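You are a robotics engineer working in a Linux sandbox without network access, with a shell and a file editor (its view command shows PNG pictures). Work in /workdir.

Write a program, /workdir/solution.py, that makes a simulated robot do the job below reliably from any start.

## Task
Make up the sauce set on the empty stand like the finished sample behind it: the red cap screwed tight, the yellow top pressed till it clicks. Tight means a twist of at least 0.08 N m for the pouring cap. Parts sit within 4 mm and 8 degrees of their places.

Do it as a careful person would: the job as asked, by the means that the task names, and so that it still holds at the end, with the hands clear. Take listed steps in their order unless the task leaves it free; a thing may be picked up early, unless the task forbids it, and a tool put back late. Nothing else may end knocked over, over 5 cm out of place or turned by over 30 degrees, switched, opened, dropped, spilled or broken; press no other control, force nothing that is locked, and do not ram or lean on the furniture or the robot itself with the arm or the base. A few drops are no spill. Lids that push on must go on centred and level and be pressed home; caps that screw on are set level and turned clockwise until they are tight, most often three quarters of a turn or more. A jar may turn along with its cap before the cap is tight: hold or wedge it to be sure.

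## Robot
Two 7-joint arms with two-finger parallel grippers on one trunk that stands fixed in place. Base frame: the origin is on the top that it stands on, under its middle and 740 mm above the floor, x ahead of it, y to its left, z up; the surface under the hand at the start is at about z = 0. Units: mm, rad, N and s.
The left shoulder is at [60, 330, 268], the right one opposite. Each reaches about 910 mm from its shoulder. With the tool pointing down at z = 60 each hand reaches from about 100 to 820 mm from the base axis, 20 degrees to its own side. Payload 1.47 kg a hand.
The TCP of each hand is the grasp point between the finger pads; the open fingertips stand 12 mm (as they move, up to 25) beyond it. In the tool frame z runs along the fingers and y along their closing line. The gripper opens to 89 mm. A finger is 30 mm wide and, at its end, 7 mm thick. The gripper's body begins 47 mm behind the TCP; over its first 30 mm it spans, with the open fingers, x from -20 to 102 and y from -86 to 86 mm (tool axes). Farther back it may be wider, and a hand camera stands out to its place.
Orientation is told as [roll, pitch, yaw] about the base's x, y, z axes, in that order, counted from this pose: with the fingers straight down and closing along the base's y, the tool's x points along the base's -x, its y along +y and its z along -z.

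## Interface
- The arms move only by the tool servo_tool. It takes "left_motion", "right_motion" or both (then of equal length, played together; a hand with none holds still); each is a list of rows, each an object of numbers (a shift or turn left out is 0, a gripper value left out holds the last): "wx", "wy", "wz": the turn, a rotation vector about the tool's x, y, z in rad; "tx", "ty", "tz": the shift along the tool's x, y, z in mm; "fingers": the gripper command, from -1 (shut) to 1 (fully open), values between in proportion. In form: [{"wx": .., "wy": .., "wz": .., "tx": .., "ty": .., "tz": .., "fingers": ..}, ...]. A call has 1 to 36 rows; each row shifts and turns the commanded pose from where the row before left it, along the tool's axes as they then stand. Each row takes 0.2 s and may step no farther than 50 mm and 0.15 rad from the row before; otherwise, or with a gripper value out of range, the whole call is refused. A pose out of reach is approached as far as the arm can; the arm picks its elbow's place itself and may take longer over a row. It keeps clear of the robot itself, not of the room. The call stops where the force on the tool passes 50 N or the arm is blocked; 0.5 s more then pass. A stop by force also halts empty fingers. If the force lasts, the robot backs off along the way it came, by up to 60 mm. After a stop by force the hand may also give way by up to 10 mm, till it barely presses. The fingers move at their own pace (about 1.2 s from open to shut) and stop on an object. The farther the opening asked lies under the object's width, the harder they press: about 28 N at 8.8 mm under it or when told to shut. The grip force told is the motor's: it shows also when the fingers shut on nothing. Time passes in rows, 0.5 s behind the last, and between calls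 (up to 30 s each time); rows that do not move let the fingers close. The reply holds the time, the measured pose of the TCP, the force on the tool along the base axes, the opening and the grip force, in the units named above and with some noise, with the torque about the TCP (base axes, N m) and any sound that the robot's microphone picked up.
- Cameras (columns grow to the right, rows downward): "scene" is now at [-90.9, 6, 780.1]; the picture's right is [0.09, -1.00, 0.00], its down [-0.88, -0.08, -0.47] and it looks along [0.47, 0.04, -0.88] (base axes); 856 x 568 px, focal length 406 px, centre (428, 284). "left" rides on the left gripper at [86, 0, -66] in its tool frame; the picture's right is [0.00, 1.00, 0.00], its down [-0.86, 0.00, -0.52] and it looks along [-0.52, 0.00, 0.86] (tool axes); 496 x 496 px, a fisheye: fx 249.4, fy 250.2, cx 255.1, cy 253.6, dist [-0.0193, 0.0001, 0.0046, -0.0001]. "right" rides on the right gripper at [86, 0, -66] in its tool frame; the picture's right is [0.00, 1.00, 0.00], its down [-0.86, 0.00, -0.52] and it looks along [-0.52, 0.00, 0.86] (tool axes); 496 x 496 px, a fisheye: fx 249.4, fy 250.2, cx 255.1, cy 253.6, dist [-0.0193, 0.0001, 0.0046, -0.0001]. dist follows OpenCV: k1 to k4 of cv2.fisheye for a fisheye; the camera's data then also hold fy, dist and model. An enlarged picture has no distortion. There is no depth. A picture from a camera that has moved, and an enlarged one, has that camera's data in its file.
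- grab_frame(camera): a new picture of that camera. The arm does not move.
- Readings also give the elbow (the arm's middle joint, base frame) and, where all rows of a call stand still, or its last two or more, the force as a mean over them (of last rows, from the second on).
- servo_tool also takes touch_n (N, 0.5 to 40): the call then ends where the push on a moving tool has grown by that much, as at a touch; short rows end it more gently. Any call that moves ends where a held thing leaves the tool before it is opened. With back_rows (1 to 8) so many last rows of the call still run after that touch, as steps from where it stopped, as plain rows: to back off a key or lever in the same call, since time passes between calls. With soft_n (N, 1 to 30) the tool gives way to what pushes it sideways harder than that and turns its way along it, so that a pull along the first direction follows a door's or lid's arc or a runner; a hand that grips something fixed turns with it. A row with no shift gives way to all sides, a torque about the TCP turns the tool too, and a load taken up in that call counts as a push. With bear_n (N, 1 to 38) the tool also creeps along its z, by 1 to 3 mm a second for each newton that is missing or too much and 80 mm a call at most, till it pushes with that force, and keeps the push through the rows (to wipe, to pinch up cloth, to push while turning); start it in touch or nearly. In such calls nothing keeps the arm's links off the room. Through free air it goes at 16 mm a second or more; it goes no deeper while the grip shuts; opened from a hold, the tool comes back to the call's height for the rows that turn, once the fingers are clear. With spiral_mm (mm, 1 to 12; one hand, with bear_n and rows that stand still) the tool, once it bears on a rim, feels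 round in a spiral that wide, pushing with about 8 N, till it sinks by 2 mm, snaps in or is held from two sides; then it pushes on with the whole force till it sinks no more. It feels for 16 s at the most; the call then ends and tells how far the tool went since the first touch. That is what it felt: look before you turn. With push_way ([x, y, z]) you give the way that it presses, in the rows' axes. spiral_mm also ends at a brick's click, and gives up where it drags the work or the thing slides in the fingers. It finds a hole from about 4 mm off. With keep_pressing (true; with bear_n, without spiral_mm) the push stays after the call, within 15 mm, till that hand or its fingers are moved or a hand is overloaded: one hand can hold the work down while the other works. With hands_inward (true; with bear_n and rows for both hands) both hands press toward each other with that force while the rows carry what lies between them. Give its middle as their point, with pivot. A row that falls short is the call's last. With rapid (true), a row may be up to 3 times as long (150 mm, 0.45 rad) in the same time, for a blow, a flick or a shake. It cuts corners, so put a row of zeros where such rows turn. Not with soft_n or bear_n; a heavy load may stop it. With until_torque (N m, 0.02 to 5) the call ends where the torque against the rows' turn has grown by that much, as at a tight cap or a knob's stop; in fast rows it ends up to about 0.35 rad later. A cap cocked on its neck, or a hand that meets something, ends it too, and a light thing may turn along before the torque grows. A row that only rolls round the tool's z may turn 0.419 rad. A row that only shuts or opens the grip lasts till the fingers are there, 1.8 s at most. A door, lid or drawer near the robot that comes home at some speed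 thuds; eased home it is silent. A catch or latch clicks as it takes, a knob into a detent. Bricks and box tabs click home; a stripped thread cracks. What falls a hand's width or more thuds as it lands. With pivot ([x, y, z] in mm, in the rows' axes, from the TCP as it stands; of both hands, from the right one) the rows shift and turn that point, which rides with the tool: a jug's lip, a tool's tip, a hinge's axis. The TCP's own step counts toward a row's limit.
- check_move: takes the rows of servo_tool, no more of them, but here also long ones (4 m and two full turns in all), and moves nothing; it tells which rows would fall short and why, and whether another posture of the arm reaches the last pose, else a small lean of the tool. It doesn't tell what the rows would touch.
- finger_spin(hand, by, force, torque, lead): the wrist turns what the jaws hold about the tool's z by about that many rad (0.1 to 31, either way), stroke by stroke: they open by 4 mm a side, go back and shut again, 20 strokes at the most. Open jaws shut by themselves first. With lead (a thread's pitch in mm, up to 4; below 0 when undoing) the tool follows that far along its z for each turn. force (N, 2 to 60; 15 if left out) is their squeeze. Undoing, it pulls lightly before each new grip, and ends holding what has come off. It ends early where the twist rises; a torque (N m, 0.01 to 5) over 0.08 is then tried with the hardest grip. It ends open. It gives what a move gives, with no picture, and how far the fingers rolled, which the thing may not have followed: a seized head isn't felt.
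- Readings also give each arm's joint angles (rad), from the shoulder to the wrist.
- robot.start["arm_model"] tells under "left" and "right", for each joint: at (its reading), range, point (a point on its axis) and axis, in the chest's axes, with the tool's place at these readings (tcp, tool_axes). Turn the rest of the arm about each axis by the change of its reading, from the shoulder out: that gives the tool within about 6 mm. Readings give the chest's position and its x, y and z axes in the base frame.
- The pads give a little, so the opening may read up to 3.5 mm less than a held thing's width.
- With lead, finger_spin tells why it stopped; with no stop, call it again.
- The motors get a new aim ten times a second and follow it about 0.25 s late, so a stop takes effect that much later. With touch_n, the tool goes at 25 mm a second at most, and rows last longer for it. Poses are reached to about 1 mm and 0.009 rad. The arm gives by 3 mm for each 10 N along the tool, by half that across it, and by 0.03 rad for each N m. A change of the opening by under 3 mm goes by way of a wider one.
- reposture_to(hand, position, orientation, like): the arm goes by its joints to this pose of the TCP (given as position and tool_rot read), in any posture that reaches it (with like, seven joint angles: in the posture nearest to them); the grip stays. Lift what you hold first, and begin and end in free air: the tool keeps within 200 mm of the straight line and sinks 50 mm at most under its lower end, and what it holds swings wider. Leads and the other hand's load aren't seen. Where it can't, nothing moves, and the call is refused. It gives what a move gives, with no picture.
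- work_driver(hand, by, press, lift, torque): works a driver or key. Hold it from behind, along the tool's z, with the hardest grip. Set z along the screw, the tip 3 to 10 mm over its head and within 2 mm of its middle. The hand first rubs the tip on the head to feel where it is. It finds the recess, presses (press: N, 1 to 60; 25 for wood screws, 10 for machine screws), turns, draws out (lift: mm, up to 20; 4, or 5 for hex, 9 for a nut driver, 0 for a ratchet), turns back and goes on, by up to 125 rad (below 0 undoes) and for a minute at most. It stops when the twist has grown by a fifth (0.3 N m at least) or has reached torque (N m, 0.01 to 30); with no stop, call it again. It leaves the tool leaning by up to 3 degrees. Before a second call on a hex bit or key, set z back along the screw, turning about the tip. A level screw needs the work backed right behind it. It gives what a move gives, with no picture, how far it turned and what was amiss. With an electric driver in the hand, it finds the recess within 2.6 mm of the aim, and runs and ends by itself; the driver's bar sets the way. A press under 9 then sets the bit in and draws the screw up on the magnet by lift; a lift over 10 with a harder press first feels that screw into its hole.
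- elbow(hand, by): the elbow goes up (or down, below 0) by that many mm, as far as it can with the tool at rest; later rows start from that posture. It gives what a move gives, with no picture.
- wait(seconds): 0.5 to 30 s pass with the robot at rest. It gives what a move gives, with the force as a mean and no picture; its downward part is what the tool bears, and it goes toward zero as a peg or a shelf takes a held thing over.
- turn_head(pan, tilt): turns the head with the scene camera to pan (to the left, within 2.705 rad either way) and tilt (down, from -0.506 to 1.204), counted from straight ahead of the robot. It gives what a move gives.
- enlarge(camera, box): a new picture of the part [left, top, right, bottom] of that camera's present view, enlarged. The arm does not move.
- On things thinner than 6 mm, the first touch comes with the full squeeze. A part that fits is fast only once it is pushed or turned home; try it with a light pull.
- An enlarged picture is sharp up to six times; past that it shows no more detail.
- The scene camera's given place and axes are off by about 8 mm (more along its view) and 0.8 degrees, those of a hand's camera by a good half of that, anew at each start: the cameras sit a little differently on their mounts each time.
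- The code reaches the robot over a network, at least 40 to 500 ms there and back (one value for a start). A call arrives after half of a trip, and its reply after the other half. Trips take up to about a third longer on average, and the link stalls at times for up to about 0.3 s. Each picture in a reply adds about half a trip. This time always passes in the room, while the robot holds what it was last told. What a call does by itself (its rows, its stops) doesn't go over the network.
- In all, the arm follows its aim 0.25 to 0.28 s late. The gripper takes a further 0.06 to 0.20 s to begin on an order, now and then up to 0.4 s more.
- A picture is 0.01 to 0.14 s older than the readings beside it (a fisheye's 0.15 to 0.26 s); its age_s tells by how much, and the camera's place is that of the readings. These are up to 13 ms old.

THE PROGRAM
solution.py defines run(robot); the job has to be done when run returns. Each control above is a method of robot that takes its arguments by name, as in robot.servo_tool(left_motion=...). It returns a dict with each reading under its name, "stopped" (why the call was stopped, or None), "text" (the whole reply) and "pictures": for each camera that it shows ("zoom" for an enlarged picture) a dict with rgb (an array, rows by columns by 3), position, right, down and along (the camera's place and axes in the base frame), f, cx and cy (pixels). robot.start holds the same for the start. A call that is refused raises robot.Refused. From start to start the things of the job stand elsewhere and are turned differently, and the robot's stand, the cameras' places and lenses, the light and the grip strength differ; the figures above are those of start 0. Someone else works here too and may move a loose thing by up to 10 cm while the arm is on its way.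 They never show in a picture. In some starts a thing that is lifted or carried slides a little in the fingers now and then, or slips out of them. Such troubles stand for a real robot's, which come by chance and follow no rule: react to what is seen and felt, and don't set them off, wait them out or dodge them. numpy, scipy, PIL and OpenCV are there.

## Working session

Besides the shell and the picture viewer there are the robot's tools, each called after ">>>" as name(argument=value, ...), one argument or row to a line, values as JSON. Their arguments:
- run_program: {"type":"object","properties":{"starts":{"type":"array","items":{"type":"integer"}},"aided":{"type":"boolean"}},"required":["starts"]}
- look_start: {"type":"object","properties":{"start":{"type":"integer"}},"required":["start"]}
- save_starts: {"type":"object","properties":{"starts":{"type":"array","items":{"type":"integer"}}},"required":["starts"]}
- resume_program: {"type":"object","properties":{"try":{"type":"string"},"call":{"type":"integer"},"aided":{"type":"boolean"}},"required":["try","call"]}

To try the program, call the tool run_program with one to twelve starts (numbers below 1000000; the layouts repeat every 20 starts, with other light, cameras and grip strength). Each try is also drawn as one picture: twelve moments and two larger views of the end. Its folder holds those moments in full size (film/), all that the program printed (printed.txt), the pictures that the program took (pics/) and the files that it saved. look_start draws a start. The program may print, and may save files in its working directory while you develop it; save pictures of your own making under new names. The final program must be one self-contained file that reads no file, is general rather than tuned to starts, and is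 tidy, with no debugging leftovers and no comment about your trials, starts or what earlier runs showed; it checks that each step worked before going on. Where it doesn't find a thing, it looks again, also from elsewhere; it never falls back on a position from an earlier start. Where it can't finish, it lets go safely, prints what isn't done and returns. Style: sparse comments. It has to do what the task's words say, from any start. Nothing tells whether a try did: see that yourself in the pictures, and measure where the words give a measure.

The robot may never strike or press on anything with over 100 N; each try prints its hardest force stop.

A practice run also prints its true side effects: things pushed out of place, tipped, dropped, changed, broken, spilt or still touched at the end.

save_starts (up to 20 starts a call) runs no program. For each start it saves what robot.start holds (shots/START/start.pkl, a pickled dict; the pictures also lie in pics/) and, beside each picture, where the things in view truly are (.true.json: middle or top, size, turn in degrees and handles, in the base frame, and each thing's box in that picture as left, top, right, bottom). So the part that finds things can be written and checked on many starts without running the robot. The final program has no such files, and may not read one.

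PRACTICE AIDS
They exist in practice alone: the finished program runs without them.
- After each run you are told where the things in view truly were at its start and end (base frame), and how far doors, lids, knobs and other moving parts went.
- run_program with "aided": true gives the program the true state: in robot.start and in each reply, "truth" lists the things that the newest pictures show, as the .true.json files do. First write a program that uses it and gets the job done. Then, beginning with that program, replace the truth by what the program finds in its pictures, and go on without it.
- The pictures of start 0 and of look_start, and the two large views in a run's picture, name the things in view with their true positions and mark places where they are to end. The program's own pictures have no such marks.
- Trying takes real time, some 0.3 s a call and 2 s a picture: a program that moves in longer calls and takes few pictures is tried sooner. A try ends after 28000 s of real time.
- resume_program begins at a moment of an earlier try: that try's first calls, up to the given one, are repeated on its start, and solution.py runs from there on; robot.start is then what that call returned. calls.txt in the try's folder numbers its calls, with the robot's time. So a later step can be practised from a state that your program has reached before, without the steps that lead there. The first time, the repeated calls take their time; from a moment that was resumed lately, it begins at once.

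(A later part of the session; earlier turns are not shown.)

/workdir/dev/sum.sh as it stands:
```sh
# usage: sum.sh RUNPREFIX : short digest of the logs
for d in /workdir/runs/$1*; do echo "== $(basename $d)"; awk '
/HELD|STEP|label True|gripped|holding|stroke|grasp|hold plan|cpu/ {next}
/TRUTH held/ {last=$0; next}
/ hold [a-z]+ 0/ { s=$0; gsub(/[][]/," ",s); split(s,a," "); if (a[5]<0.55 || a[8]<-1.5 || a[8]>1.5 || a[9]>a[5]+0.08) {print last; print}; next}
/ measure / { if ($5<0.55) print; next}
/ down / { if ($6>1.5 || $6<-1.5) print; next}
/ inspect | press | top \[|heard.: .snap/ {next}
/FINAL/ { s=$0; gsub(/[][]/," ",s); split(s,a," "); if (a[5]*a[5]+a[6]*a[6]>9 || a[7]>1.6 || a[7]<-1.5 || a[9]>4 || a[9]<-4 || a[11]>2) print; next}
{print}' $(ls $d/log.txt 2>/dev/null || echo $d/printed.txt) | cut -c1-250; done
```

>>> run_program(
  starts=[41,42,48,54,55,56,57,58,59,85,43,44],
  aided=true,
)

```text
start 41: the program ran to its end; ended at 735 s after 414 calls; force stops 0; side effects: none; picture: runs/024_start41/film.png
truly, at the start (base frame, mm): sauce stand middle [289.0, 34.0, 15.0], turned -104.0 degrees; sauce bottle middle [408.0, -193.0, 44.0], turned -84.0 degrees; spice tin middle [430.0, 351.0, 31.0], turned 158.0 degrees; mustard pot middle [196.0, -164.0, 23.0], turned 95.0 degrees; toothpick pot middle [457.0, 149.0, 33.0], turned -32.0 degrees; table number sign middle [271.0, 356.0, 66.0], turned -87.0 degrees; mustard pot lid middle [430.0, 27.0, 14.0], turned -66.0 degrees; pouring cap middle [279.0, 250.0, 17.0], turned -61.0 degrees; shaker top middle [292.0, -254.0, 7.0], turned 59.0 degrees; sample mustard pot lid middle [564.0, -20.0, 63.0], turned -90.0 degrees; sample toothpick pot middle [564.0, -80.0, 43.0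], turned -90.0 degrees; sample shaker top middle [564.0, 44.0, 69.0], turned 0.0 degrees; sample table number sign middle [614.0, 20.0, 68.0], turned -90.0 degrees; sample mustard pot middle [564.0, -20.0, 33.0], turned -90.0 degrees; sample pouring cap middle [564.0, 112.0, 101.0], turned -90.0 degrees; sample spice tin middle [564.0, 44.0, 41.0], turned 0.0 degrees
truly, at the end (base frame, mm): sauce stand middle [289.0, 34.0, 15.0], turned -104.0 degrees; sauce bottle middle [295.0, 128.0, 54.0], turned -113.0 degrees; spice tin middle [279.0, 60.0, 41.0], turned -14.0 degrees; mustard pot middle [264.0, -1.0, 33.0], turned 127.0 degrees; toothpick pot middle [250.0, -61.0, 43.0], turned -161.0 degrees; table number sign middle [321.0, 25.0, 68.0], turned 77.0 degrees; mustard pot lid middle [265.0, -2.0, 63.0], turned 115.0 degrees; pouring cap middle [295.0, 128.0, 101.0], turned 136.0 degrees; shaker top middle [279.0, 60.0, 69.0], turned 145.0 degrees; sign holder middle [271.0, 356.0, 12.0], turned -87.0 degrees
Trouble: stopped in row 7 (right hand): the held thing left the tool; the commanded pose is now the measured o
The sauce set is made up.

start 42: the program ran to its end; ended at 658 s after 393 calls; force stops 0; side effects: none; picture: runs/024_start42/film.png
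truly, at the start (base frame, mm): sauce stand middle [295.0, -21.0, 15.0], turned -93.0 degrees; sauce bottle middle [202.0, -413.0, 44.0], turned 149.0 degrees; spice tin middle [422.0, 93.0, 31.0], turned -5.0 degrees; mustard pot middle [151.0, -128.0, 23.0], turned 119.0 degrees; toothpick pot middle [400.0, 14.0, 33.0], turned -11.0 degrees; table number sign middle [293.0, 282.0, 66.0], turned -93.0 degrees; mustard pot lid middle [329.0, -247.0, 14.0], turned -160.0 degrees; pouring cap middle [192.0, 195.0, 17.0], turned -161.0 degrees; shaker top middle [201.0, -257.0, 7.0], turned -92.0 degrees; sample card middle [580.0, -280.0, 35.0], turned -90.0 degrees; sample toothpick pot middle [564.0, -130.0, 43.0], turned -90.0 degrees; sample pouring cap middle [564.0, 62.0, 101.0], turned -90.0 degrees; sample mustard pot lid middle [564.0, -70.0, 63.0], turned -90.0 degrees; sample mustard pot middle [564.0, -70.0, 33.0], turned -90.0 degrees; sample shaker top middle [564.0, -6.0, 69.0], turned 0.0 degrees; sample sauce bottle middle [564.0, 62.0, 54.0], turned -90.0 degrees
truly, at the end (base frame, mm): sauce stand middle [295.0, -21.0, 15.0], turned -93.0 degrees; sauce bottle middle [284.0, 72.0, 54.0], turned -96.0 degrees; spice tin middle [280.0, 3.0, 41.0], turned 176.0 degrees; mustard pot middle [277.0, -60.0, 33.0], turned -139.0 degrees; toothpick pot middle [274.0, -120.0, 43.0], turned 76.0 degrees; table number sign middle [330.0, -24.0, 68.0], turned -93.0 degrees; mustard pot lid middle [277.0, -59.0, 63.0], turned 167.0 degrees; pouring cap middle [284.0, 72.0, 101.0], turned 136.0 degrees; shaker top middle [280.0, 3.0, 69.0], turned -35.0 degrees; sign holder middle [292.0, 282.0, 12.0], turned -94.0 degrees
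The sauce set is made up.

start 48: the program ran to its end; ended at 737 s after 474 calls; force stops 0; side effects: none; picture: runs/024_start48/film.png
truly, at the start (base frame, mm): sauce stand middle [262.0, 43.0, 15.0], turned -86.0 degrees; sauce bottle middle [366.0, -95.0, 44.0], turned -98.0 degrees; spice tin middle [467.0, 249.0, 31.0], turned 18.0 degrees; mustard pot middle [153.0, 146.0, 23.0], turned -97.0 degrees; toothpick pot middle [409.0, 28.0, 33.0], turned 176.0 degrees; table number sign middle [157.0, 405.0, 66.0], turned -53.0 degrees; mustard pot lid middle [287.0, 304.0, 14.0], turned 101.0 degrees; pouring cap middle [205.0, 233.0, 17.0], turned 142.0 degrees; shaker top middle [191.0, -143.0, 7.0], turned -120.0 degrees; sample toothpick pot middle [514.0, -30.0, 43.0], turned -90.0 degrees; sample mustard pot lid middle [514.0, 30.0, 63.0], turned -90.0 degrees; sample card middle [530.0, -180.0, 35.0], turned -90.0 degrees; sample mustard pot middle [514.0, 30.0, 33.0], turned -90.0 degrees; sample shaker top middle [514.0, 94.0, 69.0], turned 0.0 degrees; sample table number sign middle [564.0, 70.0, 68.0], turned -90.0 degrees; sample pouring cap middle [514.0, 162.0, 101.0], turned -90.0 degrees
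truly, at the end (base frame, mm): sauce stand middle [261.0, 43.0, 15.0], turned -86.0 degrees; sauce bottle middle [238.0, 134.0, 54.0], turned -27.0 degrees; spice tin middle [244.0, 66.0, 41.0], turned 6.0 degrees; mustard pot middle [249.0, 1.0, 33.0], turned -155.0 degrees; toothpick pot middle [253.0, -58.0, 43.0], turned 105.0 degrees; table number sign middle [259.0, 285.0, 23.0], turned -149.0 degrees; mustard pot lid middle [248.0, 0.0, 63.0], turned -75.0 degrees; pouring cap middle [238.0, 134.0, 101.0], turned 86.0 degrees; shaker top middle [244.0, 66.0, 69.0], turned -117.0 degrees; sign holder middle [158.0, 405.0, 12.0], turned -54.0 degrees
Trouble: the sauce bottle is not where it was.
Trouble: the sauce bottle or the stand is gone from its place.
Trouble: stopped in row 8 (left hand): the held thing left the tool; the commanded pose is now the measured on
Trouble: the left arm cannot take the table sign that way.
Trouble: the left arm cannot take the table sign that way.
Trouble: the left arm cannot take the table sign that way.
Trouble: stopped in row 14 (left hand): the held thing left the tool; the commanded pose is now the measured o
Trouble: the table sign is not to be seen.
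Trouble: the table sign is not to be seen.
Trouble: the table sign is not to be seen.
Trouble: the table sign is not to be seen.
Trouble: the table sign is not to be seen.
Trouble: the table sign is not to be seen.
Not done: sign

start 54: the program ran to its end; ended at 814 s after 415 calls; force stops 0; side effects: none; picture: runs/024_start54/film.png
truly, at the start (base frame, mm): sauce stand middle [289.0, 65.0, 15.0], turned -91.0 degrees; sauce bottle middle [265.0, -176.0, 44.0], turned -22.0 degrees; spice tin middle [137.0, 204.0, 31.0], turned -148.0 degrees; mustard pot middle [412.0, 3.0, 23.0], turned -170.0 degrees; toothpick pot middle [477.0, -85.0, 33.0], turned -161.0 degrees; table number sign middle [351.0, 367.0, 66.0], turned -127.0 degrees; mustard pot lid middle [161.0, 68.0, 14.0], turned 148.0 degrees; pouring cap middle [356.0, 249.0, 17.0], turned 52.0 degrees; shaker top middle [251.0, -269.0, 7.0], turned 4.0 degrees; sample pouring cap middle [564.0, 162.0, 101.0], turned -90.0 degrees; sample toothpick pot middle [564.0, -30.0, 43.0], turned -90.0 degrees; sample card middle [580.0, -180.0, 35.0], turned -90.0 degrees; sample sauce bottle middle [564.0, 162.0, 54.0], turned -90.0 degrees; sample shaker top middle [564.0, 94.0, 69.0], turned 0.0 degrees; sample mustard pot lid middle [564.0, 30.0, 63.0], turned -90.0 degrees; sample spice tin middle [564.0, 94.0, 41.0], turned 0.0 degrees
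truly, at the end (base frame, mm): sauce stand middle [289.0, 65.0, 15.0], turned -91.0 degrees; sauce bottle middle [276.0, 159.0, 54.0], turned -143.0 degrees; spice tin middle [274.0, 89.0, 41.0], turned 180.0 degrees; mustard pot middle [272.0, 25.0, 33.0], turned 115.0 degrees; toothpick pot middle [273.0, -34.0, 43.0], turned -72.0 degrees; table number sign middle [324.0, 66.0, 68.0], turned 89.0 degrees; mustard pot lid middle [272.0, 24.0, 63.0], turned 87.0 degrees; pouring cap middle [276.0, 159.0, 101.0], turned 51.0 degrees; shaker top middle [274.0, 89.0, 69.0], turned 63.0 degrees; sign holder middle [351.0, 367.0, 12.0], turned -127.0 degrees; divider middle [90.0, -890.0, 36.0], turned -90.0 degrees; divider holder middle [90.0, -890.0, 11.0], turned -90.0 degrees
The sauce set is made up.

start 55: the program ran to its end; ended at 839 s after 463 calls; force stops 0; side effects: none; picture: runs/024_start55/film.png
truly, at the start (base frame, mm): sauce stand middle [308.0, -91.0, 15.0], turned -91.0 degrees; sauce bottle middle [200.0, -24.0, 44.0], turned 158.0 degrees; spice tin middle [293.0, 200.0, 31.0], turned 145.0 degrees; mustard pot middle [482.0, -223.0, 23.0], turned -166.0 degrees; toothpick pot middle [475.0, 47.0, 33.0], turned 82.0 degrees; table number sign middle [400.0, 117.0, 66.0], turned -65.0 degrees; mustard pot lid middle [405.0, -86.0, 14.0], turned -3.0 degrees; pouring cap middle [180.0, 55.0, 17.0], turned 13.0 degrees; shaker top middle [216.0, -201.0, 7.0], turned 94.0 degrees; sample pouring cap middle [564.0, 12.0, 101.0], turned -90.0 degrees; sample sauce bottle middle [564.0, 12.0, 54.0], turned -90.0 degrees; sample shaker top middle [564.0, -56.0, 69.0], turned 0.0 degrees; sign holder middle [400.0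, 117.0, 12.0], turned -65.0 degrees; sample toothpick pot middle [564.0, -180.0, 43.0], turned -90.0 degrees; sample spice tin middle [564.0, -56.0, 41.0], turned 0.0 degrees; sample card middle [580.0, -330.0, 35.0], turned -90.0 degrees
truly, at the end (base frame, mm): sauce stand middle [308.0, -92.0, 15.0], turned -91.0 degrees; sauce bottle middle [292.0, 0.0, 54.0], turned 96.0 degrees; spice tin middle [292.0, -66.0, 41.0], turned 179.0 degrees; mustard pot middle [290.0, -132.0, 33.0], turned -77.0 degrees; toothpick pot middle [290.0, -191.0, 43.0], turned 145.0 degrees; table number sign middle [341.0, -92.0, 68.0], turned -91.0 degrees; mustard pot lid middle [291.0, -132.0, 63.0], turned 85.0 degrees; pouring cap middle [292.0, 0.0, 101.0], turned -94.0 degrees; shaker top middle [292.0, -66.0, 69.0], turned 4.0 degrees
Trouble: the yellow top is not where it was.
The sauce set is made up.

start 56: the program ran to its end; ended at 730 s after 435 calls; force stops 0; side effects: none; picture: runs/024_start56/film.png
truly, at the start (base frame, mm): sauce stand middle [286.0, 48.0, 15.0], turned -100.0 degrees; sauce bottle middle [482.0, -89.0, 44.0], turned 11.0 degrees; spice tin middle [424.0, 108.0, 31.0], turned 154.0 degrees; mustard pot middle [400.0, 29.0, 23.0], turned -8.0 degrees; toothpick pot middle [91.0, -14.0, 33.0], turned -32.0 degrees; table number sign middle [299.0, 383.0, 66.0], turned -92.0 degrees; mustard pot lid middle [424.0, 425.0, 14.0], turned -14.0 degrees; pouring cap middle [288.0, 269.0, 17.0], turned 98.0 degrees; shaker top middle [317.0, -143.0, 7.0], turned -128.0 degrees; sample toothpick pot middle [564.0, -30.0, 43.0], turned -90.0 degrees; sample mustard pot lid middle [564.0, 30.0, 63.0], turned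 -90.0 degrees; sample card middle [580.0, -180.0, 35.0], turned -90.0 degrees; sample mustard pot middle [564.0, 30.0, 33.0], turned -90.0 degrees; sample shaker top middle [564.0, 94.0, 69.0], turned 0.0 degrees; sample pouring cap middle [564.0, 162.0, 101.0], turned -90.0 degrees; sample table number sign middle [614.0, 70.0, 68.0], turned -90.0 degrees
truly, at the end (base frame, mm): sauce stand middle [285.0, 48.0, 15.0], turned -100.0 degrees; sauce bottle middle [285.0, 141.0, 54.0], turned -114.0 degrees; spice tin middle [274.0, 73.0, 41.0], turned 170.0 degrees; mustard pot middle [263.0, 10.0, 33.0], turned -94.0 degrees; toothpick pot middle [252.0, -49.0, 43.0], turned -98.0 degrees; table number sign middle [318.0, 41.0, 68.0], turned 80.0 degrees; mustard pot lid middle [262.0, 10.0, 63.0], turned -24.0 degrees; pouring cap middle [285.0, 141.0, 101.0], turned -53.0 degrees; shaker top middle [274.0, 73.0, 69.0], turned -138.0 degrees; sign holder middle [299.0, 383.0, 12.0], turned -92.0 degrees; divider middle [90.0, -890.0, 36.0], turned -90.0 degrees; divider holder middle [90.0, -890.0, 11.0], turned -90.0 degrees
Trouble: the sauce bottle or the stand is gone from its place.
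The sauce set is made up.

start 57: the program ran to its end; ended at 844 s after 435 calls; force stops 0; side effects: none; picture: runs/024_start57/film.png
truly, at the start (base frame, mm): sauce stand middle [292.0, 40.0, 15.0], turned -87.0 degrees; sauce bottle middle [133.0, -128.0, 44.0], turned -73.0 degrees; spice tin middle [148.0, 214.0, 31.0], turned -176.0 degrees; mustard pot middle [483.0, 43.0, 23.0], turned -77.0 degrees; toothpick pot middle [402.0, -93.0, 33.0], turned -92.0 degrees; table number sign middle [334.0, 415.0, 66.0], turned -79.0 degrees; mustard pot lid middle [421.0, 137.0, 14.0], turned -61.0 degrees; pouring cap middle [269.0, 287.0, 17.0], turned 11.0 degrees; shaker top middle [207.0, -178.0, 7.0], turned 169.0 degrees; sample pouring cap middle [564.0, 162.0, 101.0], turned -90.0 degrees; sample shaker top middle [564.0, 94.0, 69.0], turned 0.0 degrees; sample sauce bottle middle [564.0, 162.0, 54.0], turned -90.0 degrees; sample spice tin middle [564.0, 94.0, 41.0], turned 0.0 degrees; sample mustard pot lid middle [564.0, 30.0, 63.0], turned -90.0 degrees; sample table number sign middle [614.0, 70.0, 68.0], turned -90.0 degrees; sample mustard pot middle [564.0, 30.0, 33.0], turned -90.0 degrees
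truly, at the end (base frame, mm): sauce stand middle [292.0, 39.0, 15.0], turned -87.0 degrees; sauce bottle middle [271.0, 129.0, 54.0], turned -147.0 degrees; spice tin middle [276.0, 62.0, 41.0], turned -178.0 degrees; mustard pot middle [278.0, -1.0, 33.0], turned -165.0 degrees; toothpick pot middle [281.0, -61.0, 43.0], turned 0.0 degrees; table number sign middle [326.0, 40.0, 68.0], turned -85.0 degrees; mustard pot lid middle [277.0, -2.0, 63.0], turned 2.0 degrees; pouring cap middle [271.0, 129.0, 101.0], turned -4.0 degrees; shaker top middle [276.0, 62.0, 69.0], turned -134.0 degrees; sign holder middle [333.0, 415.0, 12.0], turned -79.0 degrees; divider middle [90.0, -890.0, 36.0], turned -90.0 degrees; divider holder middle [90.0, -890.0, 11.0], turned -90.0 degrees
Trouble: the red cap is not where it was.
The sauce set is made up.

start 58: the program ran to its end; ended at 1194 s after 712 calls; force stops 0; side effects: none; picture: runs/024_start58/film.png
truly, at the start (base frame, mm): sauce stand middle [267.0, -12.0, 15.0], turned -91.0 degrees; sauce bottle middle [125.0, -157.0, 44.0], turned -87.0 degrees; spice tin middle [105.0, 80.0, 31.0], turned 50.0 degrees; mustard pot middle [300.0, -198.0, 23.0], turned 54.0 degrees; toothpick pot middle [88.0, -39.0, 33.0], turned 23.0 degrees; table number sign middle [287.0, 346.0, 66.0], turned -76.0 degrees; mustard pot lid middle [324.0, 184.0, 14.0], turned -161.0 degrees; pouring cap middle [130.0, 173.0, 17.0], turned -63.0 degrees; shaker top middle [406.0, -199.0, 7.0], turned -102.0 degrees; sample pouring cap middle [514.0, 112.0, 101.0], turned -90.0 degrees; sample sauce bottle middle [514.0, 112.0, 54.0], turned -90.0 degrees; sample shaker top middle [514.0, 44.0, 69.0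], turned 0.0 degrees; sample toothpick pot middle [514.0, -80.0, 43.0], turned -90.0 degrees; sample card middle [530.0, -230.0, 35.0], turned -90.0 degrees; sample mustard pot lid middle [514.0, -20.0, 63.0], turned -90.0 degrees; sample spice tin middle [514.0, 44.0, 41.0], turned 0.0 degrees
truly, at the end (base frame, mm): sauce stand middle [267.0, -13.0, 15.0], turned -91.0 degrees; sauce bottle middle [252.0, 80.0, 54.0], turned -73.0 degrees; spice tin middle [251.0, 11.0, 41.0], turned -1.0 degrees; mustard pot middle [250.0, -53.0, 33.0], turned -127.0 degrees; toothpick pot middle [250.0, -111.0, 43.0], turned 143.0 degrees; table number sign middle [301.0, -13.0, 68.0], turned -90.0 degrees; mustard pot lid middle [250.0, -55.0, 67.0], turned 32.0 degrees; pouring cap middle [252.0, 80.0, 101.0], turned -63.0 degrees; shaker top middle [251.0, 11.0, 69.0], turned -146.0 degrees; sign holder middle [287.0, 346.0, 12.0], turned -76.0 degrees
Trouble: the mustard lid is not where it was.
Trouble: the mustard lid is not to be seen.
Trouble: the mustard lid is not to be seen.
Trouble: the mustard lid is not to be seen.
Trouble: the mustard lid is not to be seen.
Trouble: the mustard lid is not to be seen.
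Trouble: the mustard lid is not to be seen.
Trouble: the mustard lid is not to be seen.
Trouble: the mustard lid is not to be seen.
Trouble: the mustard lid is not to be seen.
Not done: lid

start 59: the program ran to its end; ended at 675 s after 398 calls; force stops 0; side effects: none; picture: runs/024_start59/film.png
truly, at the start (base frame, mm): sauce stand middle [279.0, -71.0, 15.0], turned -89.0 degrees; sauce bottle middle [430.0, -154.0, 44.0], turned 149.0 degrees; spice tin middle [174.0, -42.0, 31.0], turned -160.0 degrees; mustard pot middle [323.0, -264.0, 23.0], turned 165.0 degrees; toothpick pot middle [421.0, 56.0, 33.0], turned 47.0 degrees; table number sign middle [307.0, 257.0, 66.0], turned -93.0 degrees; mustard pot lid middle [197.0, 163.0, 14.0], turned -17.0 degrees; pouring cap middle [265.0, 170.0, 17.0], turned 119.0 degrees; shaker top middle [186.0, -224.0, 7.0], turned -108.0 degrees; sample card middle [580.0, -280.0, 35.0], turned -90.0 degrees; sample pouring cap middle [564.0, 62.0, 101.0], turned -90.0 degrees; sample toothpick pot middle [564.0, -130.0, 43.0], turned -90.0 degrees; sign holder middle [307.0, 257.0, 12.0], turned -93.0 degrees; sample sauce bottle middle [564.0, 62.0, 54.0], turned -90.0 degrees; sample shaker top middle [564.0, -6.0, 69.0], turned 0.0 degrees; sample mustard pot lid middle [564.0, -70.0, 63.0], turned -90.0 degrees
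truly, at the end (base frame, mm): sauce stand middle [278.0, -69.0, 15.0], turned -89.0 degrees; sauce bottle middle [260.0, 23.0, 54.0], turned -121.0 degrees; spice tin middle [262.0, -44.0, 41.0], turned 1.0 degrees; mustard pot middle [263.0, -108.0, 33.0], turned 166.0 degrees; toothpick pot middle [263.0, -169.0, 43.0], turned -12.0 degrees; table number sign middle [313.0, -68.0, 68.0], turned -90.0 degrees; mustard pot lid middle [263.0, -107.0, 63.0], turned 58.0 degrees; pouring cap middle [260.0, 23.0, 101.0], turned -62.0 degrees; shaker top middle [262.0, -44.0, 69.0], turned -18.0 degrees
Trouble: the sauce bottle or a thing beside it has moved.
Trouble: the mustard lid or a thing beside it has moved.
The sauce set is made up.

start 85: the program ran to its end; ended at 770 s after 387 calls; force stops 0; side effects: none; picture: runs/024_start85/film.png
truly, at the start (base frame, mm): sauce stand middle [300.0, -70.0, 15.0], turned 171.0 degrees; sauce bottle middle [72.0, -208.0, 44.0], turned 79.0 degrees; spice tin middle [206.0, 297.0, 31.0], turned -126.0 degrees; mustard pot middle [343.0, -283.0, 23.0], turned 106.0 degrees; toothpick pot middle [394.0, 61.0, 33.0], turned -68.0 degrees; table number sign middle [290.0, 209.0, 66.0], turned -77.0 degrees; mustard pot lid middle [296.0, 86.0, 14.0], turned 59.0 degrees; pouring cap middle [90.0, 25.0, 17.0], turned -52.0 degrees; shaker top middle [321.0, -202.0, 7.0], turned -157.0 degrees; sample pouring cap middle [514.0, 62.0, 101.0], turned -90.0 degrees; sample sauce bottle middle [514.0, 62.0, 54.0], turned -90.0 degrees; sample shaker top middle [514.0, -6.0, 69.0], turned 0.0 degrees; sign holder middle [290.0, 209.0, 12.0], turned -77.0 degrees; sample mustard pot lid middle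 [514.0, -70.0, 63.0], turned -90.0 degrees; sample spice tin middle [514.0, -6.0, 41.0], turned 0.0 degrees; sample toothpick pot middle [514.0, -130.0, 43.0], turned -90.0 degrees
truly, at the end (base frame, mm): sauce stand middle [300.0, -71.0, 15.0], turned 170.0 degrees; sauce bottle middle [394.0, -72.0, 54.0], turned -20.0 degrees; spice tin middle [327.0, -59.0, 41.0], turned -100.0 degrees; mustard pot middle [262.0, -48.0, 33.0], turned 157.0 degrees; toothpick pot middle [204.0, -39.0, 43.0], turned -108.0 degrees; table number sign middle [295.0, -105.0, 68.0], turned -9.0 degrees; mustard pot lid middle [262.0, -47.0, 63.0], turned 140.0 degrees; pouring cap middle [394.0, -72.0, 101.0], turned -92.0 degrees; shaker top middle [327.0, -59.0, 69.0], turned -76.0 degrees
The sauce set is made up.

start 43: the program ran to its end; ended at 754 s after 426 calls; force stops 0; side effects: none; picture: runs/024_start43/film.png
truly, at the start (base frame, mm): sauce stand middle [301.0, -46.0, 15.0], turned -90.0 degrees; sauce bottle middle [168.0, -244.0, 44.0], turned 84.0 degrees; spice tin middle [132.0, 66.0, 31.0], turned 23.0 degrees; mustard pot middle [456.0, -111.0, 23.0], turned -95.0 degrees; toothpick pot middle [385.0, 19.0, 33.0], turned -168.0 degrees; table number sign middle [271.0, 279.0, 66.0], turned -93.0 degrees; mustard pot lid middle [441.0, 189.0, 14.0], turned -161.0 degrees; pouring cap middle [312.0, 127.0, 17.0], turned -136.0 degrees; shaker top middle [420.0, -229.0, 7.0], turned -53.0 degrees; sample pouring cap middle [564.0, 62.0, 101.0], turned -90.0 degrees; sample sauce bottle middle [564.0, 62.0, 54.0], turned -90.0 degrees; sample shaker top middle [564.0, -6.0, 69.0], turned 0.0 degrees; sign holder middle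 [271.0, 279.0, 12.0], turned -93.0 degrees; sample spice tin middle [564.0, -6.0, 41.0], turned 0.0 degrees; sample table number sign middle [614.0, -30.0, 68.0], turned -90.0 degrees; sample mustard pot lid middle [564.0, -70.0, 63.0], turned -90.0 degrees
truly, at the end (base frame, mm): sauce stand middle [300.0, -46.0, 15.0], turned -89.0 degrees; sauce bottle middle [282.0, 46.0, 54.0], turned 114.0 degrees; spice tin middle [283.0, -23.0, 41.0], turned 179.0 degrees; mustard pot middle [284.0, -87.0, 33.0], turned -5.0 degrees; toothpick pot middle [286.0, -146.0, 43.0], turned -78.0 degrees; table number sign middle [334.0, -45.0, 68.0], turned 91.0 degrees; mustard pot lid middle [283.0, -86.0, 63.0], turned -145.0 degrees; pouring cap middle [282.0, 46.0, 101.0], turned 59.0 degrees; shaker top middle [283.0, -23.0, 70.0], turned -69.0 degrees; sign holder middle [271.0, 279.0, 12.0], turned -93.0 degrees
The sauce set is made up.

start 44: the program ran to its end; ended at 709 s after 409 calls; force stops 0; side effects: none; picture: runs/024_start44/film.png
truly, at the start (base frame, mm): sauce stand middle [279.0, -58.0, 15.0], turned -87.0 degrees; sauce bottle middle [399.0, -140.0, 44.0], turned -52.0 degrees; spice tin middle [396.0, -20.0, 31.0], turned 126.0 degrees; mustard pot middle [217.0, -257.0, 23.0], turned 91.0 degrees; toothpick pot middle [396.0, 130.0, 33.0], turned 129.0 degrees; table number sign middle [228.0, 290.0, 66.0], turned -118.0 degrees; mustard pot lid middle [132.0, 30.0, 14.0], turned 101.0 degrees; pouring cap middle [376.0, 74.0, 17.0], turned -84.0 degrees; shaker top middle [311.0, -311.0, 7.0], turned 68.0 degrees; sample pouring cap middle [564.0, 62.0, 101.0], turned -90.0 degrees; sample sauce bottle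 middle [564.0, 62.0, 54.0], turned -90.0 degrees; sample shaker top middle [564.0, -6.0, 69.0], turned 0.0 degrees; sample spice tin middle [564.0, -6.0, 41.0], turned 0.0 degrees; sample table number sign middle [614.0, -30.0, 68.0], turned -90.0 degrees; sample mustard pot lid middle [564.0, -70.0, 63.0], turned -90.0 degrees; sample sauce stand middle [580.0, -30.0, 15.0], turned -90.0 degrees
truly, at the end (base frame, mm): sauce stand middle [279.0, -58.0, 15.0], turned -87.0 degrees; sauce bottle middle [259.0, 33.0, 54.0], turned 55.0 degrees; spice tin middle [262.0, -35.0, 41.0], turned -176.0 degrees; mustard pot middle [265.0, -99.0, 33.0], turned -41.0 degrees; toothpick pot middle [268.0, -158.0, 43.0], turned 148.0 degrees; table number sign middle [314.0, -57.0, 68.0], turned 92.0 degrees; mustard pot lid middle [265.0, -99.0, 63.0], turned 164.0 degrees; pouring cap middle [259.0, 33.0, 101.0], turned -171.0 degrees; shaker top middle [262.0, -35.0, 69.0], turned 56.0 degrees; sign holder middle [228.0, 290.0, 12.0], turned -118.0 degrees
Trouble: the spice tin is not where it was.
The sauce set is made up.
```

```bash
cd /workdir && sh dev/sum.sh 024_start41; sh dev/sum.sh 024_start48; sh dev/sum.sh 024_start58
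```

```text
== 024_start41
 107.1 #54    TRUTH held tin err [ 0.46 -0.42  0.2 ] tilt 0 vs 0.06 yaw -5.0 vs 166.22
 107.1 #54 hold tin 0.51 [ 0.56 -0.41 -0.48] 0.68 [ 0.73 -2.02 -0.11] [ 0.18 -0.23  0.  ]
 278.1 #151    TRUTH held picks err [ 2.  -1.1 -0.7] tilt 0 vs 0.18 yaw -161.0 vs -133.74
 278.1 #151 hold picks 0.29 [ 0.03 -0.01 -2.41] 0.83 [ 2.33 -1.17 -1.09] [ 0.08 -0.36  0.  ]
 333.7 #182    TRUTH held lid err [ 0.49 -1.76  0.  ] tilt 0 vs 0.11 yaw 116.0 vs -178.2
 333.7 #182 hold lid 0.68 [ 0.25 -0.06 -2.5 ] 0.86 [ 0.31 -3.1  -0.61] [-4.43  0.66  0.  ]
 383.8 #212    TRUTH held cap err [ 0.73 -0.81  0.1 ] tilt 0 vs 0.31 yaw 135.0 vs -163.82
 383.8 #212 hold cap 0.66 [ 1.24 -0.3  -0.75] 0.82 [ 0.86 -2.66  0.68] [-0.15 -0.11  0.  ]
 524.1 #290 cap True 0.8
 567.8 #314    REPLY servo_tool {'stopped': 'stopped in row 7 (right hand): the held thing left the tool; the commanded pose is now the measured one'}
 567.8 #314 >>> Trouble: stopped in row 7 (right hand): the held thing left the tool; the commanded pose is now the measured one.
 616.6 #342 down top True 5.53 [-0.5  0.9  0.4] [ 0.83 -0.73]
 622.4 #346 down top True 5.93 [-0.1  0.3 -0.3] [ 0.89 -0.32]
 702.7 #395 front 0.72 [14.26  8.1   1.08] [-0.11 -0.5  -0.07]
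 702.7 #395 sign 0.76 [-0.95 -3.89  1.99] [-0.91 -3.32  1.83] [-0.54 -0.03 -0.22]
 713.3 #402 down sign True 19.32 [-0.9  0.   1.5] [ 0.36 -1.62]
 715.2 #405 front 0.71 [14.07  8.35  1.03] [-0.03 -0.51 -0.07]
 715.2 #405 sign 0.72 [ 0. -0.  0.] [ 0.58 -0.16 -0.31] [-0.12 -0.07 -0.07]
 726.6 #411 front 0.7 [14.18  8.59  1.06] [-0.06 -0.51 -0.02]
 734.8 #414 >>> The sauce set is made up.
== 024_start48
 131.8 #74    TRUTH sauce bottle [366.0, -95.0, 44.0] -> [384.0, -32.0, 44.0] yaw -90.0 tilt 0
 131.8 #75 measure bottle 0.06 [5.91 9.62 0.  ] [0. 0. 0.]
 131.8 #75 >>> Trouble: the sauce bottle is not where it was.
 149.3 #83 >>> Trouble: the sauce bottle or the stand is gone from its place.
 184.8 #104    REPLY servo_tool {'stopped': 'stopped in row 8 (left hand): the held thing left the tool; the commanded pose is now the measured one'}
 184.8 #104 >>> Trouble: stopped in row 8 (left hand): the held thing left the tool; the commanded pose is now the measured one.
 220.2 #127    TRUTH held bottle err [ 0.73 -0.03 -0.01] tilt 0 vs 0.29 yaw -27.0 vs 63.88
 220.2 #127 hold bottle 0.76 [-0.47  0.09 -1.93] 0.77 [-0.02  0.62 -1.94] [ 0.15 -0.49 -0.  ]
 235.1 #135 down bottle True 17.04 [-0.2 -0.1 -2.9] [0.23 0.33]
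 291.3 #175 down pot True 17.75 [ 0.   0.2 -1.3] [-0.39  0.25]
 331.2 #201    TRUTH toothpick pot [409.0, 28.0, 33.0] -> [409.0, 25.0, 33.0] yaw 176.0 tilt 0
 348.6 #212 down picks True 21.06 [-0.7 -0.4  0.3] [ 0.31 -0.23]
 408.4 #252 down lid True 4.17 [-1.7  1.4  0.9] [ 0.44 -0.55]
 450.6 #286    TRUTH held cap err [ 2.83 -0.59  0.61] tilt 0 vs 0.25 yaw 86.0 vs -55.89
 450.6 #286 hold cap 0.6 [ 0.93  0.32 -0.38] 0.69 [ 1.69 -2.03  0.77] [-0.21 -0.28  0.  ]
 461.9 #295 down cap True 4.56 [-0.5 -0.2 -0.4] [-0.04 -0.85]
 597.3 #378 cap True 0.92
 687.1 #436    REPLY check_move {'left hand would fall short': "row 2 (row 2: the arm would meet the robot's body; short by 19.0 mm and 0.0 rad; another posture of the arm reaches the last pose)"}
 687.1 #436 >>> Trouble: the left arm cannot take the table sign that way.
 695.0 #443    REPLY check_move {'left hand would fall short': "row 2 (row 2: the arm would meet the robot's body; short by 18.0 mm and 0.0 rad; another posture of the arm reaches the last pose)"}
 695.0 #443 >>> Trouble: the left arm cannot take the table sign that way.
 704.5 #450    REPLY check_move {'left hand would fall short': "row 2, 3, 10 (row 2: the arm would meet the robot's body; short by 55.0 mm and 0.0 rad; another posture of the arm reaches the last pose)"}
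 704.5 #450 >>> Trouble: the left arm cannot take the table sign that way.
 732.0 #470    REPLY servo_tool {'stopped': 'stopped in row 14 (left hand): the held thing left the tool; the commanded pose is now the measured one', 'heard': 'thud'}
 732.0 #470 >>> Trouble: stopped in row 14 (left hand): the held thing left the tool; the commanded pose is now the measured one.
 737.4 #474 >>> Trouble: the table sign is not to be seen.
 737.4 #474 >>> Trouble: the table sign is not to be seen.
 737.4 #474 >>> Trouble: the table sign is not to be seen.
 737.4 #474 >>> Trouble: the table sign is not to be seen.
 737.4 #474 >>> Trouble: the table sign is not to be seen.
 737.4 #474 >>> Trouble: the table sign is not to be seen.
 737.4 #474 >>> Not done: sign
 737.4 #474 FINAL sign [-35.92 239.63 -45.  ] turn -63.0 tilt 90
== 024_start58
 103.3 #58 down tin True 19.71 [0.  3.2 2.4] [-0.11 -0.75]
 111.6 #65 down tin True 18.6 [-0.6  0.1 -1.3] [-0.15  0.37]
 116.7 #69 down tin True 19.52 [-0.1  1.8  0.7] [ 0.58 -0.4 ]
 121.7 #73 down tin True 19.42 [ 0.   1.2 -0.3] [0.45 0.16]
 131.6 #82 down tin True 19.89 [-0.9  0.2 -0.2] [-1.33 -1.24]
 141.5 #91 down tin True 19.92 [ 0.4  0.  -0.2] [ 1.   -1.39]
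 341.3 #218    TRUTH held lid err [-0.39 -1.68 -0.1 ] tilt 0 vs 0.16 yaw 33.0 vs -165.71
 341.3 #218 hold lid 0.78 [ 0.42 -0.01 -2.03] 0.84 [-0.27 -3.04 -0.06] [-3.7   0.26 -0.  ]
 345.6 #220    TRUTH held lid err [-0.95 -1.43  2.43] tilt 0 vs 0.17 yaw 34.0 vs -165.31
 345.6 #220 hold lid 0.72 [-0.25  0.    0.1 ] 0.84 [-0.07 -3.49  1.47] [-5.84 -0.21  0.  ]
 351.7 #225 down lid True 6.36 [0.  0.2 0.8] [ 0.2 -0.3]
 353.4 #227    TRUTH held lid err [-0.48 -4.81  2.13] tilt 5 vs 0.26 yaw 33.0 vs -165.71
 353.4 #227 hold lid 0.56 [-0.38  0.01 -7.65] 0.61 [-0.3  -4.16 -5.07] [-5.4  -0.05  0.  ]
 363.3 #234 measure lid 0.38 [0.17 0.   0.6 ] [ 0.  0. -0.]
 363.3 #234 >>> Trouble: the mustard lid is not where it was.
 427.8 #268 >>> Trouble: the mustard lid is not to be seen.
 485.1 #299 >>> Trouble: the mustard lid is not to be seen.
 542.0 #330 >>> Trouble: the mustard lid is not to be seen.
 601.6 #361 >>> Trouble: the mustard lid is not to be seen.
 752.0 #447 cap True 0.66
 798.0 #477 measure tin 0.5 [0.24 0.08 0.  ] [0. 0. 0.]
 805.7 #484 down top True 6.98 [-1.4 -0.6  0. ] [-0.24 -0.41]
 814.5 #492 down top True 5.42 [-0.2  0.1  0.3] [-0.22  0.28]
 882.1 #539 front 0.83 [ 9.84  2.46 -3.08] [-0.07 -0.31  0.03]
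 882.1 #539 sign 0.84 [-0.    0.01  4.  ] [ 0.4  -0.8   0.26] [-0.35 -0.01 -0.76]
 890.6 #546 down sign True 20.11 [ 1.  -0.4  0.6] [ 1.   -0.31]
 891.6 #549 front 0.83 [ 9.95  2.47 -3.05] [-0.1  -0.3  -0.01]
 891.6 #549 sign 0.83 [-0. -0.  2.] [-0.13 -0.7  -0.19] [-0.4  -0.01 -0.13]
 901.7 #555 front 0.81 [10.    2.19 -3.  ] [-0.19 -0.3  -0.09]
 958.4 #586 >>> Trouble: the mustard lid is not to be seen.
1015.6 #617 >>> Trouble: the mustard lid is not to be seen.
1073.5 #648 >>> Trouble: the mustard lid is not to be seen.
1130.8 #679 >>> Trouble: the mustard lid is not to be seen.
1190.7 #710 >>> Trouble: the mustard lid is not to be seen.
1193.6 #712 >>> Not done: lid
1193.6 #712 FINAL lid [-0.3  -2.29  4.5 ] turn 0.0 tilt 18
```

```bash
cd /workdir && grep -n -B14 -A22 'left the tool' runs/024_start41/log.txt | cut -c1-220 | grep -v '>>>' | head -50
```

```text
175- 497.9 #273 stroke 33.9 21.6 [ 0.04  0.04 -0.02] [-2.2  1.1 -0.6] 7.48 False
176- 508.0 #277 stroke 33.9 24.5 [-0.01 -0.03 -0.03] [ 0.2  0.9 -0.3] 23.01 True
177- 520.7 #287 stroke 34.0 24.5 [-0.01  0.04 -0.06] [-0.8 -0.6  0.4] 111.82 True
178- 524.1 #290 measure cap 0.85 [-0.58  0.75 -6.27] [ 0.  0. -0.]
179- 524.1 #290 cap True 0.8
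180- 543.2 #298 STEP top 543.2
181- 543.2 #298 grasp top 4.39 ('right', 14.999999999999982, 1.4901161193847656e-08)
182- 552.2 #305 measure top 0.93 [-0.11 -0.35  0.  ] [0. 0. 0.]
183- 557.6 #307 measure top 0.85 [0.23 0.43 0.  ] [0. 0. 0.]
184- 560.1 #309 measure top 0.77 [ 0.09 -0.19  0.  ] [0. 0. 0.]
185- 563.1 #311 gripped top 35.6 28.5
186- 563.1 #312 measure top 0.7 [ 0.28 -0.84  0.  ] [0. 0. 0.]
187- 565.6 #313    HELD top [ 293. -255.   26.] 35.6 28.5 [-0.3  0.7  0.4]
188- 567.8 #314    HELD top [ 295. -254.   50.] 35.6 27.9 [ 0.5 -0.4 -0.1]
189: 567.8 #314    REPLY servo_tool {'stopped': 'stopped in row 7 (right hand): the held thing left the tool; the commanded pose is now the measured one'}
191- 576.6 #318 STEP top 576.6
192- 576.6 #318 grasp top 6.08 ('right', -15.000000000000085, 0.0)
193- 586.1 #325 measure top 0.94 [-0.16 -0.14  0.  ] [0. 0. 0.]
194- 592.0 #327 measure top 0.82 [0.26 0.01 0.  ] [0. 0. 0.]
195- 594.7 #329 measure top 0.71 [-0.12  0.02  0.  ] [0. 0. 0.]
196- 596.6 #330 gripped top 37.0 27.6
197- 596.6 #331 measure top 0.63 [0.22 0.4  0.  ] [0. 0. 0.]
198- 599.1 #332    HELD top [ 278. -282.   26.] 37.0 27.6 [ 0.6 -0.3 -0.8]
199- 601.6 #333    HELD top [ 278. -282.   52.] 37.0 27.5 [-0.5  0.2  0. ]
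200- 605.7 #334    HELD top [ 277. -284.  174.] 37.0 28.0 [0.  0.5 0.1]
201- 605.7 #335    TRUTH held top err [-0.1  -1.82  0.5 ] tilt 0 vs 0.35 yaw 145.0 vs 91.11
202- 605.7 #336    TRUTH held top err [-0.1  -1.82  0.5 ] tilt 0 vs 0.35 yaw 145.0 vs 91.11
203- 605.7 #336 hold top 0.71 [ 0.39 -0.1   1.1 ] 0.76 [ 0.31 -2.33 -0.48] [-0.41  0.05 -0.  ]
204- 610.5 #337    HELD top [280.  62. 176.] 37.0 27.6 [ 0.2 -0.2 -0.3]
205- 610.5 #338    TRUTH held top err [-0.79 -1.46 -0.4 ] tilt 0 vs 0.24 yaw 145.0 vs 91.11
206- 610.5 #338 hold top 0.7 [ 0.03 -0.01 -0.06] 0.74 [-0.29 -1.91 -1.38] [-0.59  0.14  0.  ]
207- 610.5 #338 measure stand 0.72 [-0.11 -0.22  0.  ] [0. 0. 0.]
208- 610.5 #338 measure tin 0.71 [0.41 0.57 0.  ] [0. 0. 0.]
209- 612.3 #339    HELD top [278.  63. 109.] 37.0 27.7 [-0.5  0.4  0.2]
210- 613.4 #340    HELD top [280.  62.  98.] 37.0 27.9 [-0.1  0.3 -0.1]
211- 614.5 #341    HELD top [279.  62.  99.] 37.0 27.6 [ 0.2  0.4 -0.2]
212- 616.6 #342    HELD top [280.  62.  99.] 37.0 27.9 [ 0.1 -1.  -0.3]
```

```bash
cd /workdir && awk '$1>170 && $1<225' runs/024_start48/log.txt | cut -c1-220; echo; awk '$1>704 && $1<738' runs/024_start48/log.txt | cut -c1-220; echo;  awk '$1>320 && $1<365' runs/024_start58/log.txt | cut -c1-220
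```

```text
 170.9 #95 measure bottle 0.76 [-0.16  0.1   0.  ] [0. 0. 0.]
 173.6 #97 measure bottle 0.78 [-0.53  0.05  0.  ] [0. 0. 0.]
 177.8 #99 measure bottle 0.7 [-0.46  0.83  0.  ] [0. 0. 0.]
 180.3 #101 gripped bottle 48.0 28.1
 180.3 #102 measure bottle 0.74 [-0.21  1.    0.  ] [0. 0. 0.]
 182.5 #103    HELD bottle [382. -31.  49.] 48.0 28.1 [-0.8  0.7  3.1]
 184.8 #104    HELD bottle [383. -32.  73.] 48.0 27.8 [ 0.2 -0.1 -1.7]
 184.8 #104    REPLY servo_tool {'stopped': 'stopped in row 8 (left hand): the held thing left the tool; the commanded pose is now the measured one'}
 184.8 #104 >>> Trouble: stopped in row 8 (left hand): the held thing left the tool; the commanded pose is now the measured one.
 192.2 #108 STEP bottle 192.2
 192.2 #108 grasp bottle 5.59 ('left', -165.00000000000003, 0.0)
 203.3 #115 measure bottle 0.78 [-0.06  0.03  0.  ] [0. 0. 0.]
 205.7 #117 measure bottle 0.77 [0.06 0.42 0.  ] [0. 0. 0.]
 209.8 #119 measure bottle 0.77 [0.25 0.63 0.  ] [0. 0. 0.]
 212.6 #121 gripped bottle 47.1 28.0
 212.6 #122 measure bottle 0.75 [-0.45  0.69  0.  ] [0. 0. 0.]
 214.8 #123    HELD bottle [374. -21.  48.] 47.1 28.0 [ 0.8 -1.7  0.7]
 217.1 #124    HELD bottle [373. -22.  74.] 47.1 28.3 [-0.8  0.2 -2.2]
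 220.2 #125    HELD bottle [374. -21. 200.] 47.1 27.9 [ 0.1  0.2 -2. ]
 220.2 #126    TRUTH held bottle err [ 0.73 -0.03 -0.01] tilt 0 vs 0.29 yaw -27.0 vs 63.88
 220.2 #127    TRUTH held bottle err [ 0.73 -0.03 -0.01] tilt 0 vs 0.29 yaw -27.0 vs 63.88
 220.2 #127 hold bottle 0.76 [-0.47  0.09 -1.93] 0.77 [-0.02  0.62 -1.94] [ 0.15 -0.49 -0.  ]

 704.5 #450    REPLY check_move {'left hand would fall short': "row 2, 3, 10 (row 2: the arm would meet the robot's body; short by 55.0 mm and 0.0 rad; another posture of the arm reaches the last pose)"}
 704.5 #450 >>> Trouble: the left arm cannot take the table sign that way.
 711.1 #453 STEP sign 711.1
 711.1 #453 grasp sign 13.69 ('left', 127.7986939991802, 0.9600000000000002)
 716.5 #460 measure sign 0.88 [ 0.47 -1.04  0.  ] [-0.  0. -0.]
 718.3 #462 measure sign 0.87 [-0.01  0.05  0.  ] [0. 0. 0.]
 721.6 #464 measure sign 0.77 [-0.16  0.35  0.  ] [ 0. -0. -0.]
 724.2 #466 gripped sign 6.1 26.8
 724.2 #467 measure sign 0.78 [ 0.55 -0.98  0.  ] [ 0.    0.   -0.01]
 726.5 #468    HELD sign [151. 414. 120.] 6.1 26.8 [-0.3  0.7 -0.1]
 728.7 #469    HELD sign [152. 414. 144.] 6.1 26.7 [-0.5 -0.1  0.3]
 732.0 #470    HELD sign [207. 465. 263.] 6.1 27.1 [-0.7 -0.5 -0.1]
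 732.0 #470    REPLY servo_tool {'stopped': 'stopped in row 14 (left hand): the held thing left the tool; the commanded pose is now the measured one', 'heard': 'thud'}
 732.0 #470 >>> Trouble: stopped in row 14 (left hand): the held thing left the tool; the commanded pose is now the measured one.
 737.4 #474 STEP sign 737.4
 737.4 #474 >>> Trouble: the table sign is not to be seen.
 737.4 #474 STEP sign 737.4
 737.4 #474 >>> Trouble: the table sign is not to be seen.
 737.4 #474 STEP sign 737.4
 737.4 #474 >>> Trouble: the table sign is not to be seen.
 737.4 #474 STEP sign 737.4
 737.4 #474 >>> Trouble: the table sign is not to be seen.
 737.4 #474 STEP sign 737.4
 737.4 #474 >>> Trouble: the table sign is not to be seen.
 737.4 #474 STEP sign 737.4
 737.4 #474 >>> Trouble: the table sign is not to be seen.
 737.4 #474 >>> Not done: sign
 737.4 #474 cpu 83.75
 737.4 #474 FINAL tin [0.64 0.17 0.6 ] turn 2.0 tilt 0
 737.4 #474 FINAL bottle [-0.62  0.34  0.4 ] turn 0.0 tilt 0
 737.4 #474 FINAL pot [ 1.17 -0.98  0.  ] turn 0.0 tilt 0
 737.4 #474 FINAL picks [ 0.99 -0.13  1.  ] turn 0.0 tilt 0
 737.4 #474 FINAL lid [ 0.17 -1.98  0.5 ] turn 0.0 tilt 0
 737.4 #474 FINAL cap [-0.62  0.34  0.  ] turn 0.0 tilt 0
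 737.4 #474 FINAL top [0.64 0.17 0.  ] turn 0.0 tilt 0
 737.4 #474 FINAL sign [-35.92 239.63 -45.  ] turn -63.0 tilt 90

 322.0 #206 measure lid 0.92 [-0.15 -0.46  0.  ] [0. 0. 0.]
 326.6 #208 measure lid 0.92 [0.33 0.25 0.  ] [0. 0. 0.]
 329.7 #211 measure lid 0.83 [-0.51 -0.56  0.  ] [0. 0. 0.]
 331.2 #212 gripped lid 14.3 27.5
 331.2 #213 measure lid 0.92 [ 0.19 -0.3   0.  ] [0. 0. 0.]
 333.3 #214    HELD lid [324. 183.  40.] 14.3 27.5 [-0.2 -0.8  0.3]
 335.6 #215    HELD lid [324. 183.  65.] 14.3 28.1 [-0.5 -1.3 -0.2]
 341.3 #216    HELD lid [323. 184. 189.] 14.3 28.3 [ 0.1 -0.1 -0.1]
 341.3 #217    TRUTH held lid err [-0.39 -1.68 -0.1 ] tilt 0 vs 0.16 yaw 33.0 vs -165.71
 341.3 #218    TRUTH held lid err [-0.39 -1.68 -0.1 ] tilt 0 vs 0.16 yaw 33.0 vs -165.71
 341.3 #218 hold lid 0.78 [ 0.42 -0.01 -2.03] 0.84 [-0.27 -3.04 -0.06] [-3.7   0.26 -0.  ]
 345.6 #219    HELD lid [249. -54. 190.] 14.3 28.2 [-0.7 -0.6 -0.1]
 345.6 #220    TRUTH held lid err [-0.95 -1.43  2.43] tilt 0 vs 0.17 yaw 34.0 vs -165.31
 345.6 #220 hold lid 0.72 [-0.25  0.    0.1 ] 0.84 [-0.07 -3.49  1.47] [-5.84 -0.21  0.  ]
 345.6 #220 measure stand 0.85 [ 1.06 -0.47  0.  ] [ 0.  0. -0.]
 345.6 #220 measure pot 0.57 [0.13 0.08 0.  ] [0. 0. 0.]
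 347.0 #221    HELD lid [249. -54. 110.] 14.3 27.6 [ 0.1 -0.3 -0.1]
 348.0 #222    HELD lid [250. -56. 100.] 14.3 27.7 [ 0.2 -0.5 -0.1]
 348.9 #223    HELD lid [251. -54.  99.] 14.3 28.7 [ 0.   0.4 -0.5]
 349.9 #224    HELD lid [250. -56.  99.] 14.3 27.5 [-0.2  0.  -0.1]
 351.7 #225    HELD lid [250. -56.  99.] 14.3 27.8 [-0.3 -0.5  0.1]
 351.7 #225 down lid True 6.36 [0.  0.2 0.8] [ 0.2 -0.3]
 353.4 #226    HELD lid [250. -55.  96.] 14.3 27.7 [0.  0.2 0.8]
 353.4 #227    TRUTH held lid err [-0.48 -4.81  2.13] tilt 5 vs 0.26 yaw 33.0 vs -165.71
 353.4 #227 hold lid 0.56 [-0.38  0.01 -7.65] 0.61 [-0.3  -4.16 -5.07] [-5.4  -0.05  0.  ]
 353.4 #227 measure stand 0.87 [-0.24  0.06  0.  ] [0. 0. 0.]
 353.4 #227 measure pot 0.55 [ 0.07 -0.03  0.  ] [ 0.  0. -0.]
 354.9 #228    HELD lid [250. -54. 109.] 14.3 28.2 [-0.3  0.2  1. ]
 355.8 #229    HELD lid [250. -56. 106.] 14.3 27.3 [-0.3  0.6  1.3]
 356.8 #230    HELD lid [250. -54. 106.] 14.3 27.7 [-0.8 -0.2 -0.6]
 360.0 #231    HELD lid [250. -55. 108.] 14.3 27.8 [-1.  -0.2  0.6]
 360.0 #231 down lid True -1.48 [0.8 0.2 0. ] [ 0.56 -0.83]
 361.5 #232    HELD lid [251. -56.  95.] 14.3 28.1 [0.8 0.2 0. ]
 363.3 #234 measure stand 0.76 [-0.23 -0.21  0.  ] [ 0.  0. -0.]
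 363.3 #234 measure lid 0.38 [0.17 0.   0.6 ] [ 0.  0. -0.]
 363.3 #234 >>> Trouble: the mustard lid is not where it was.
```

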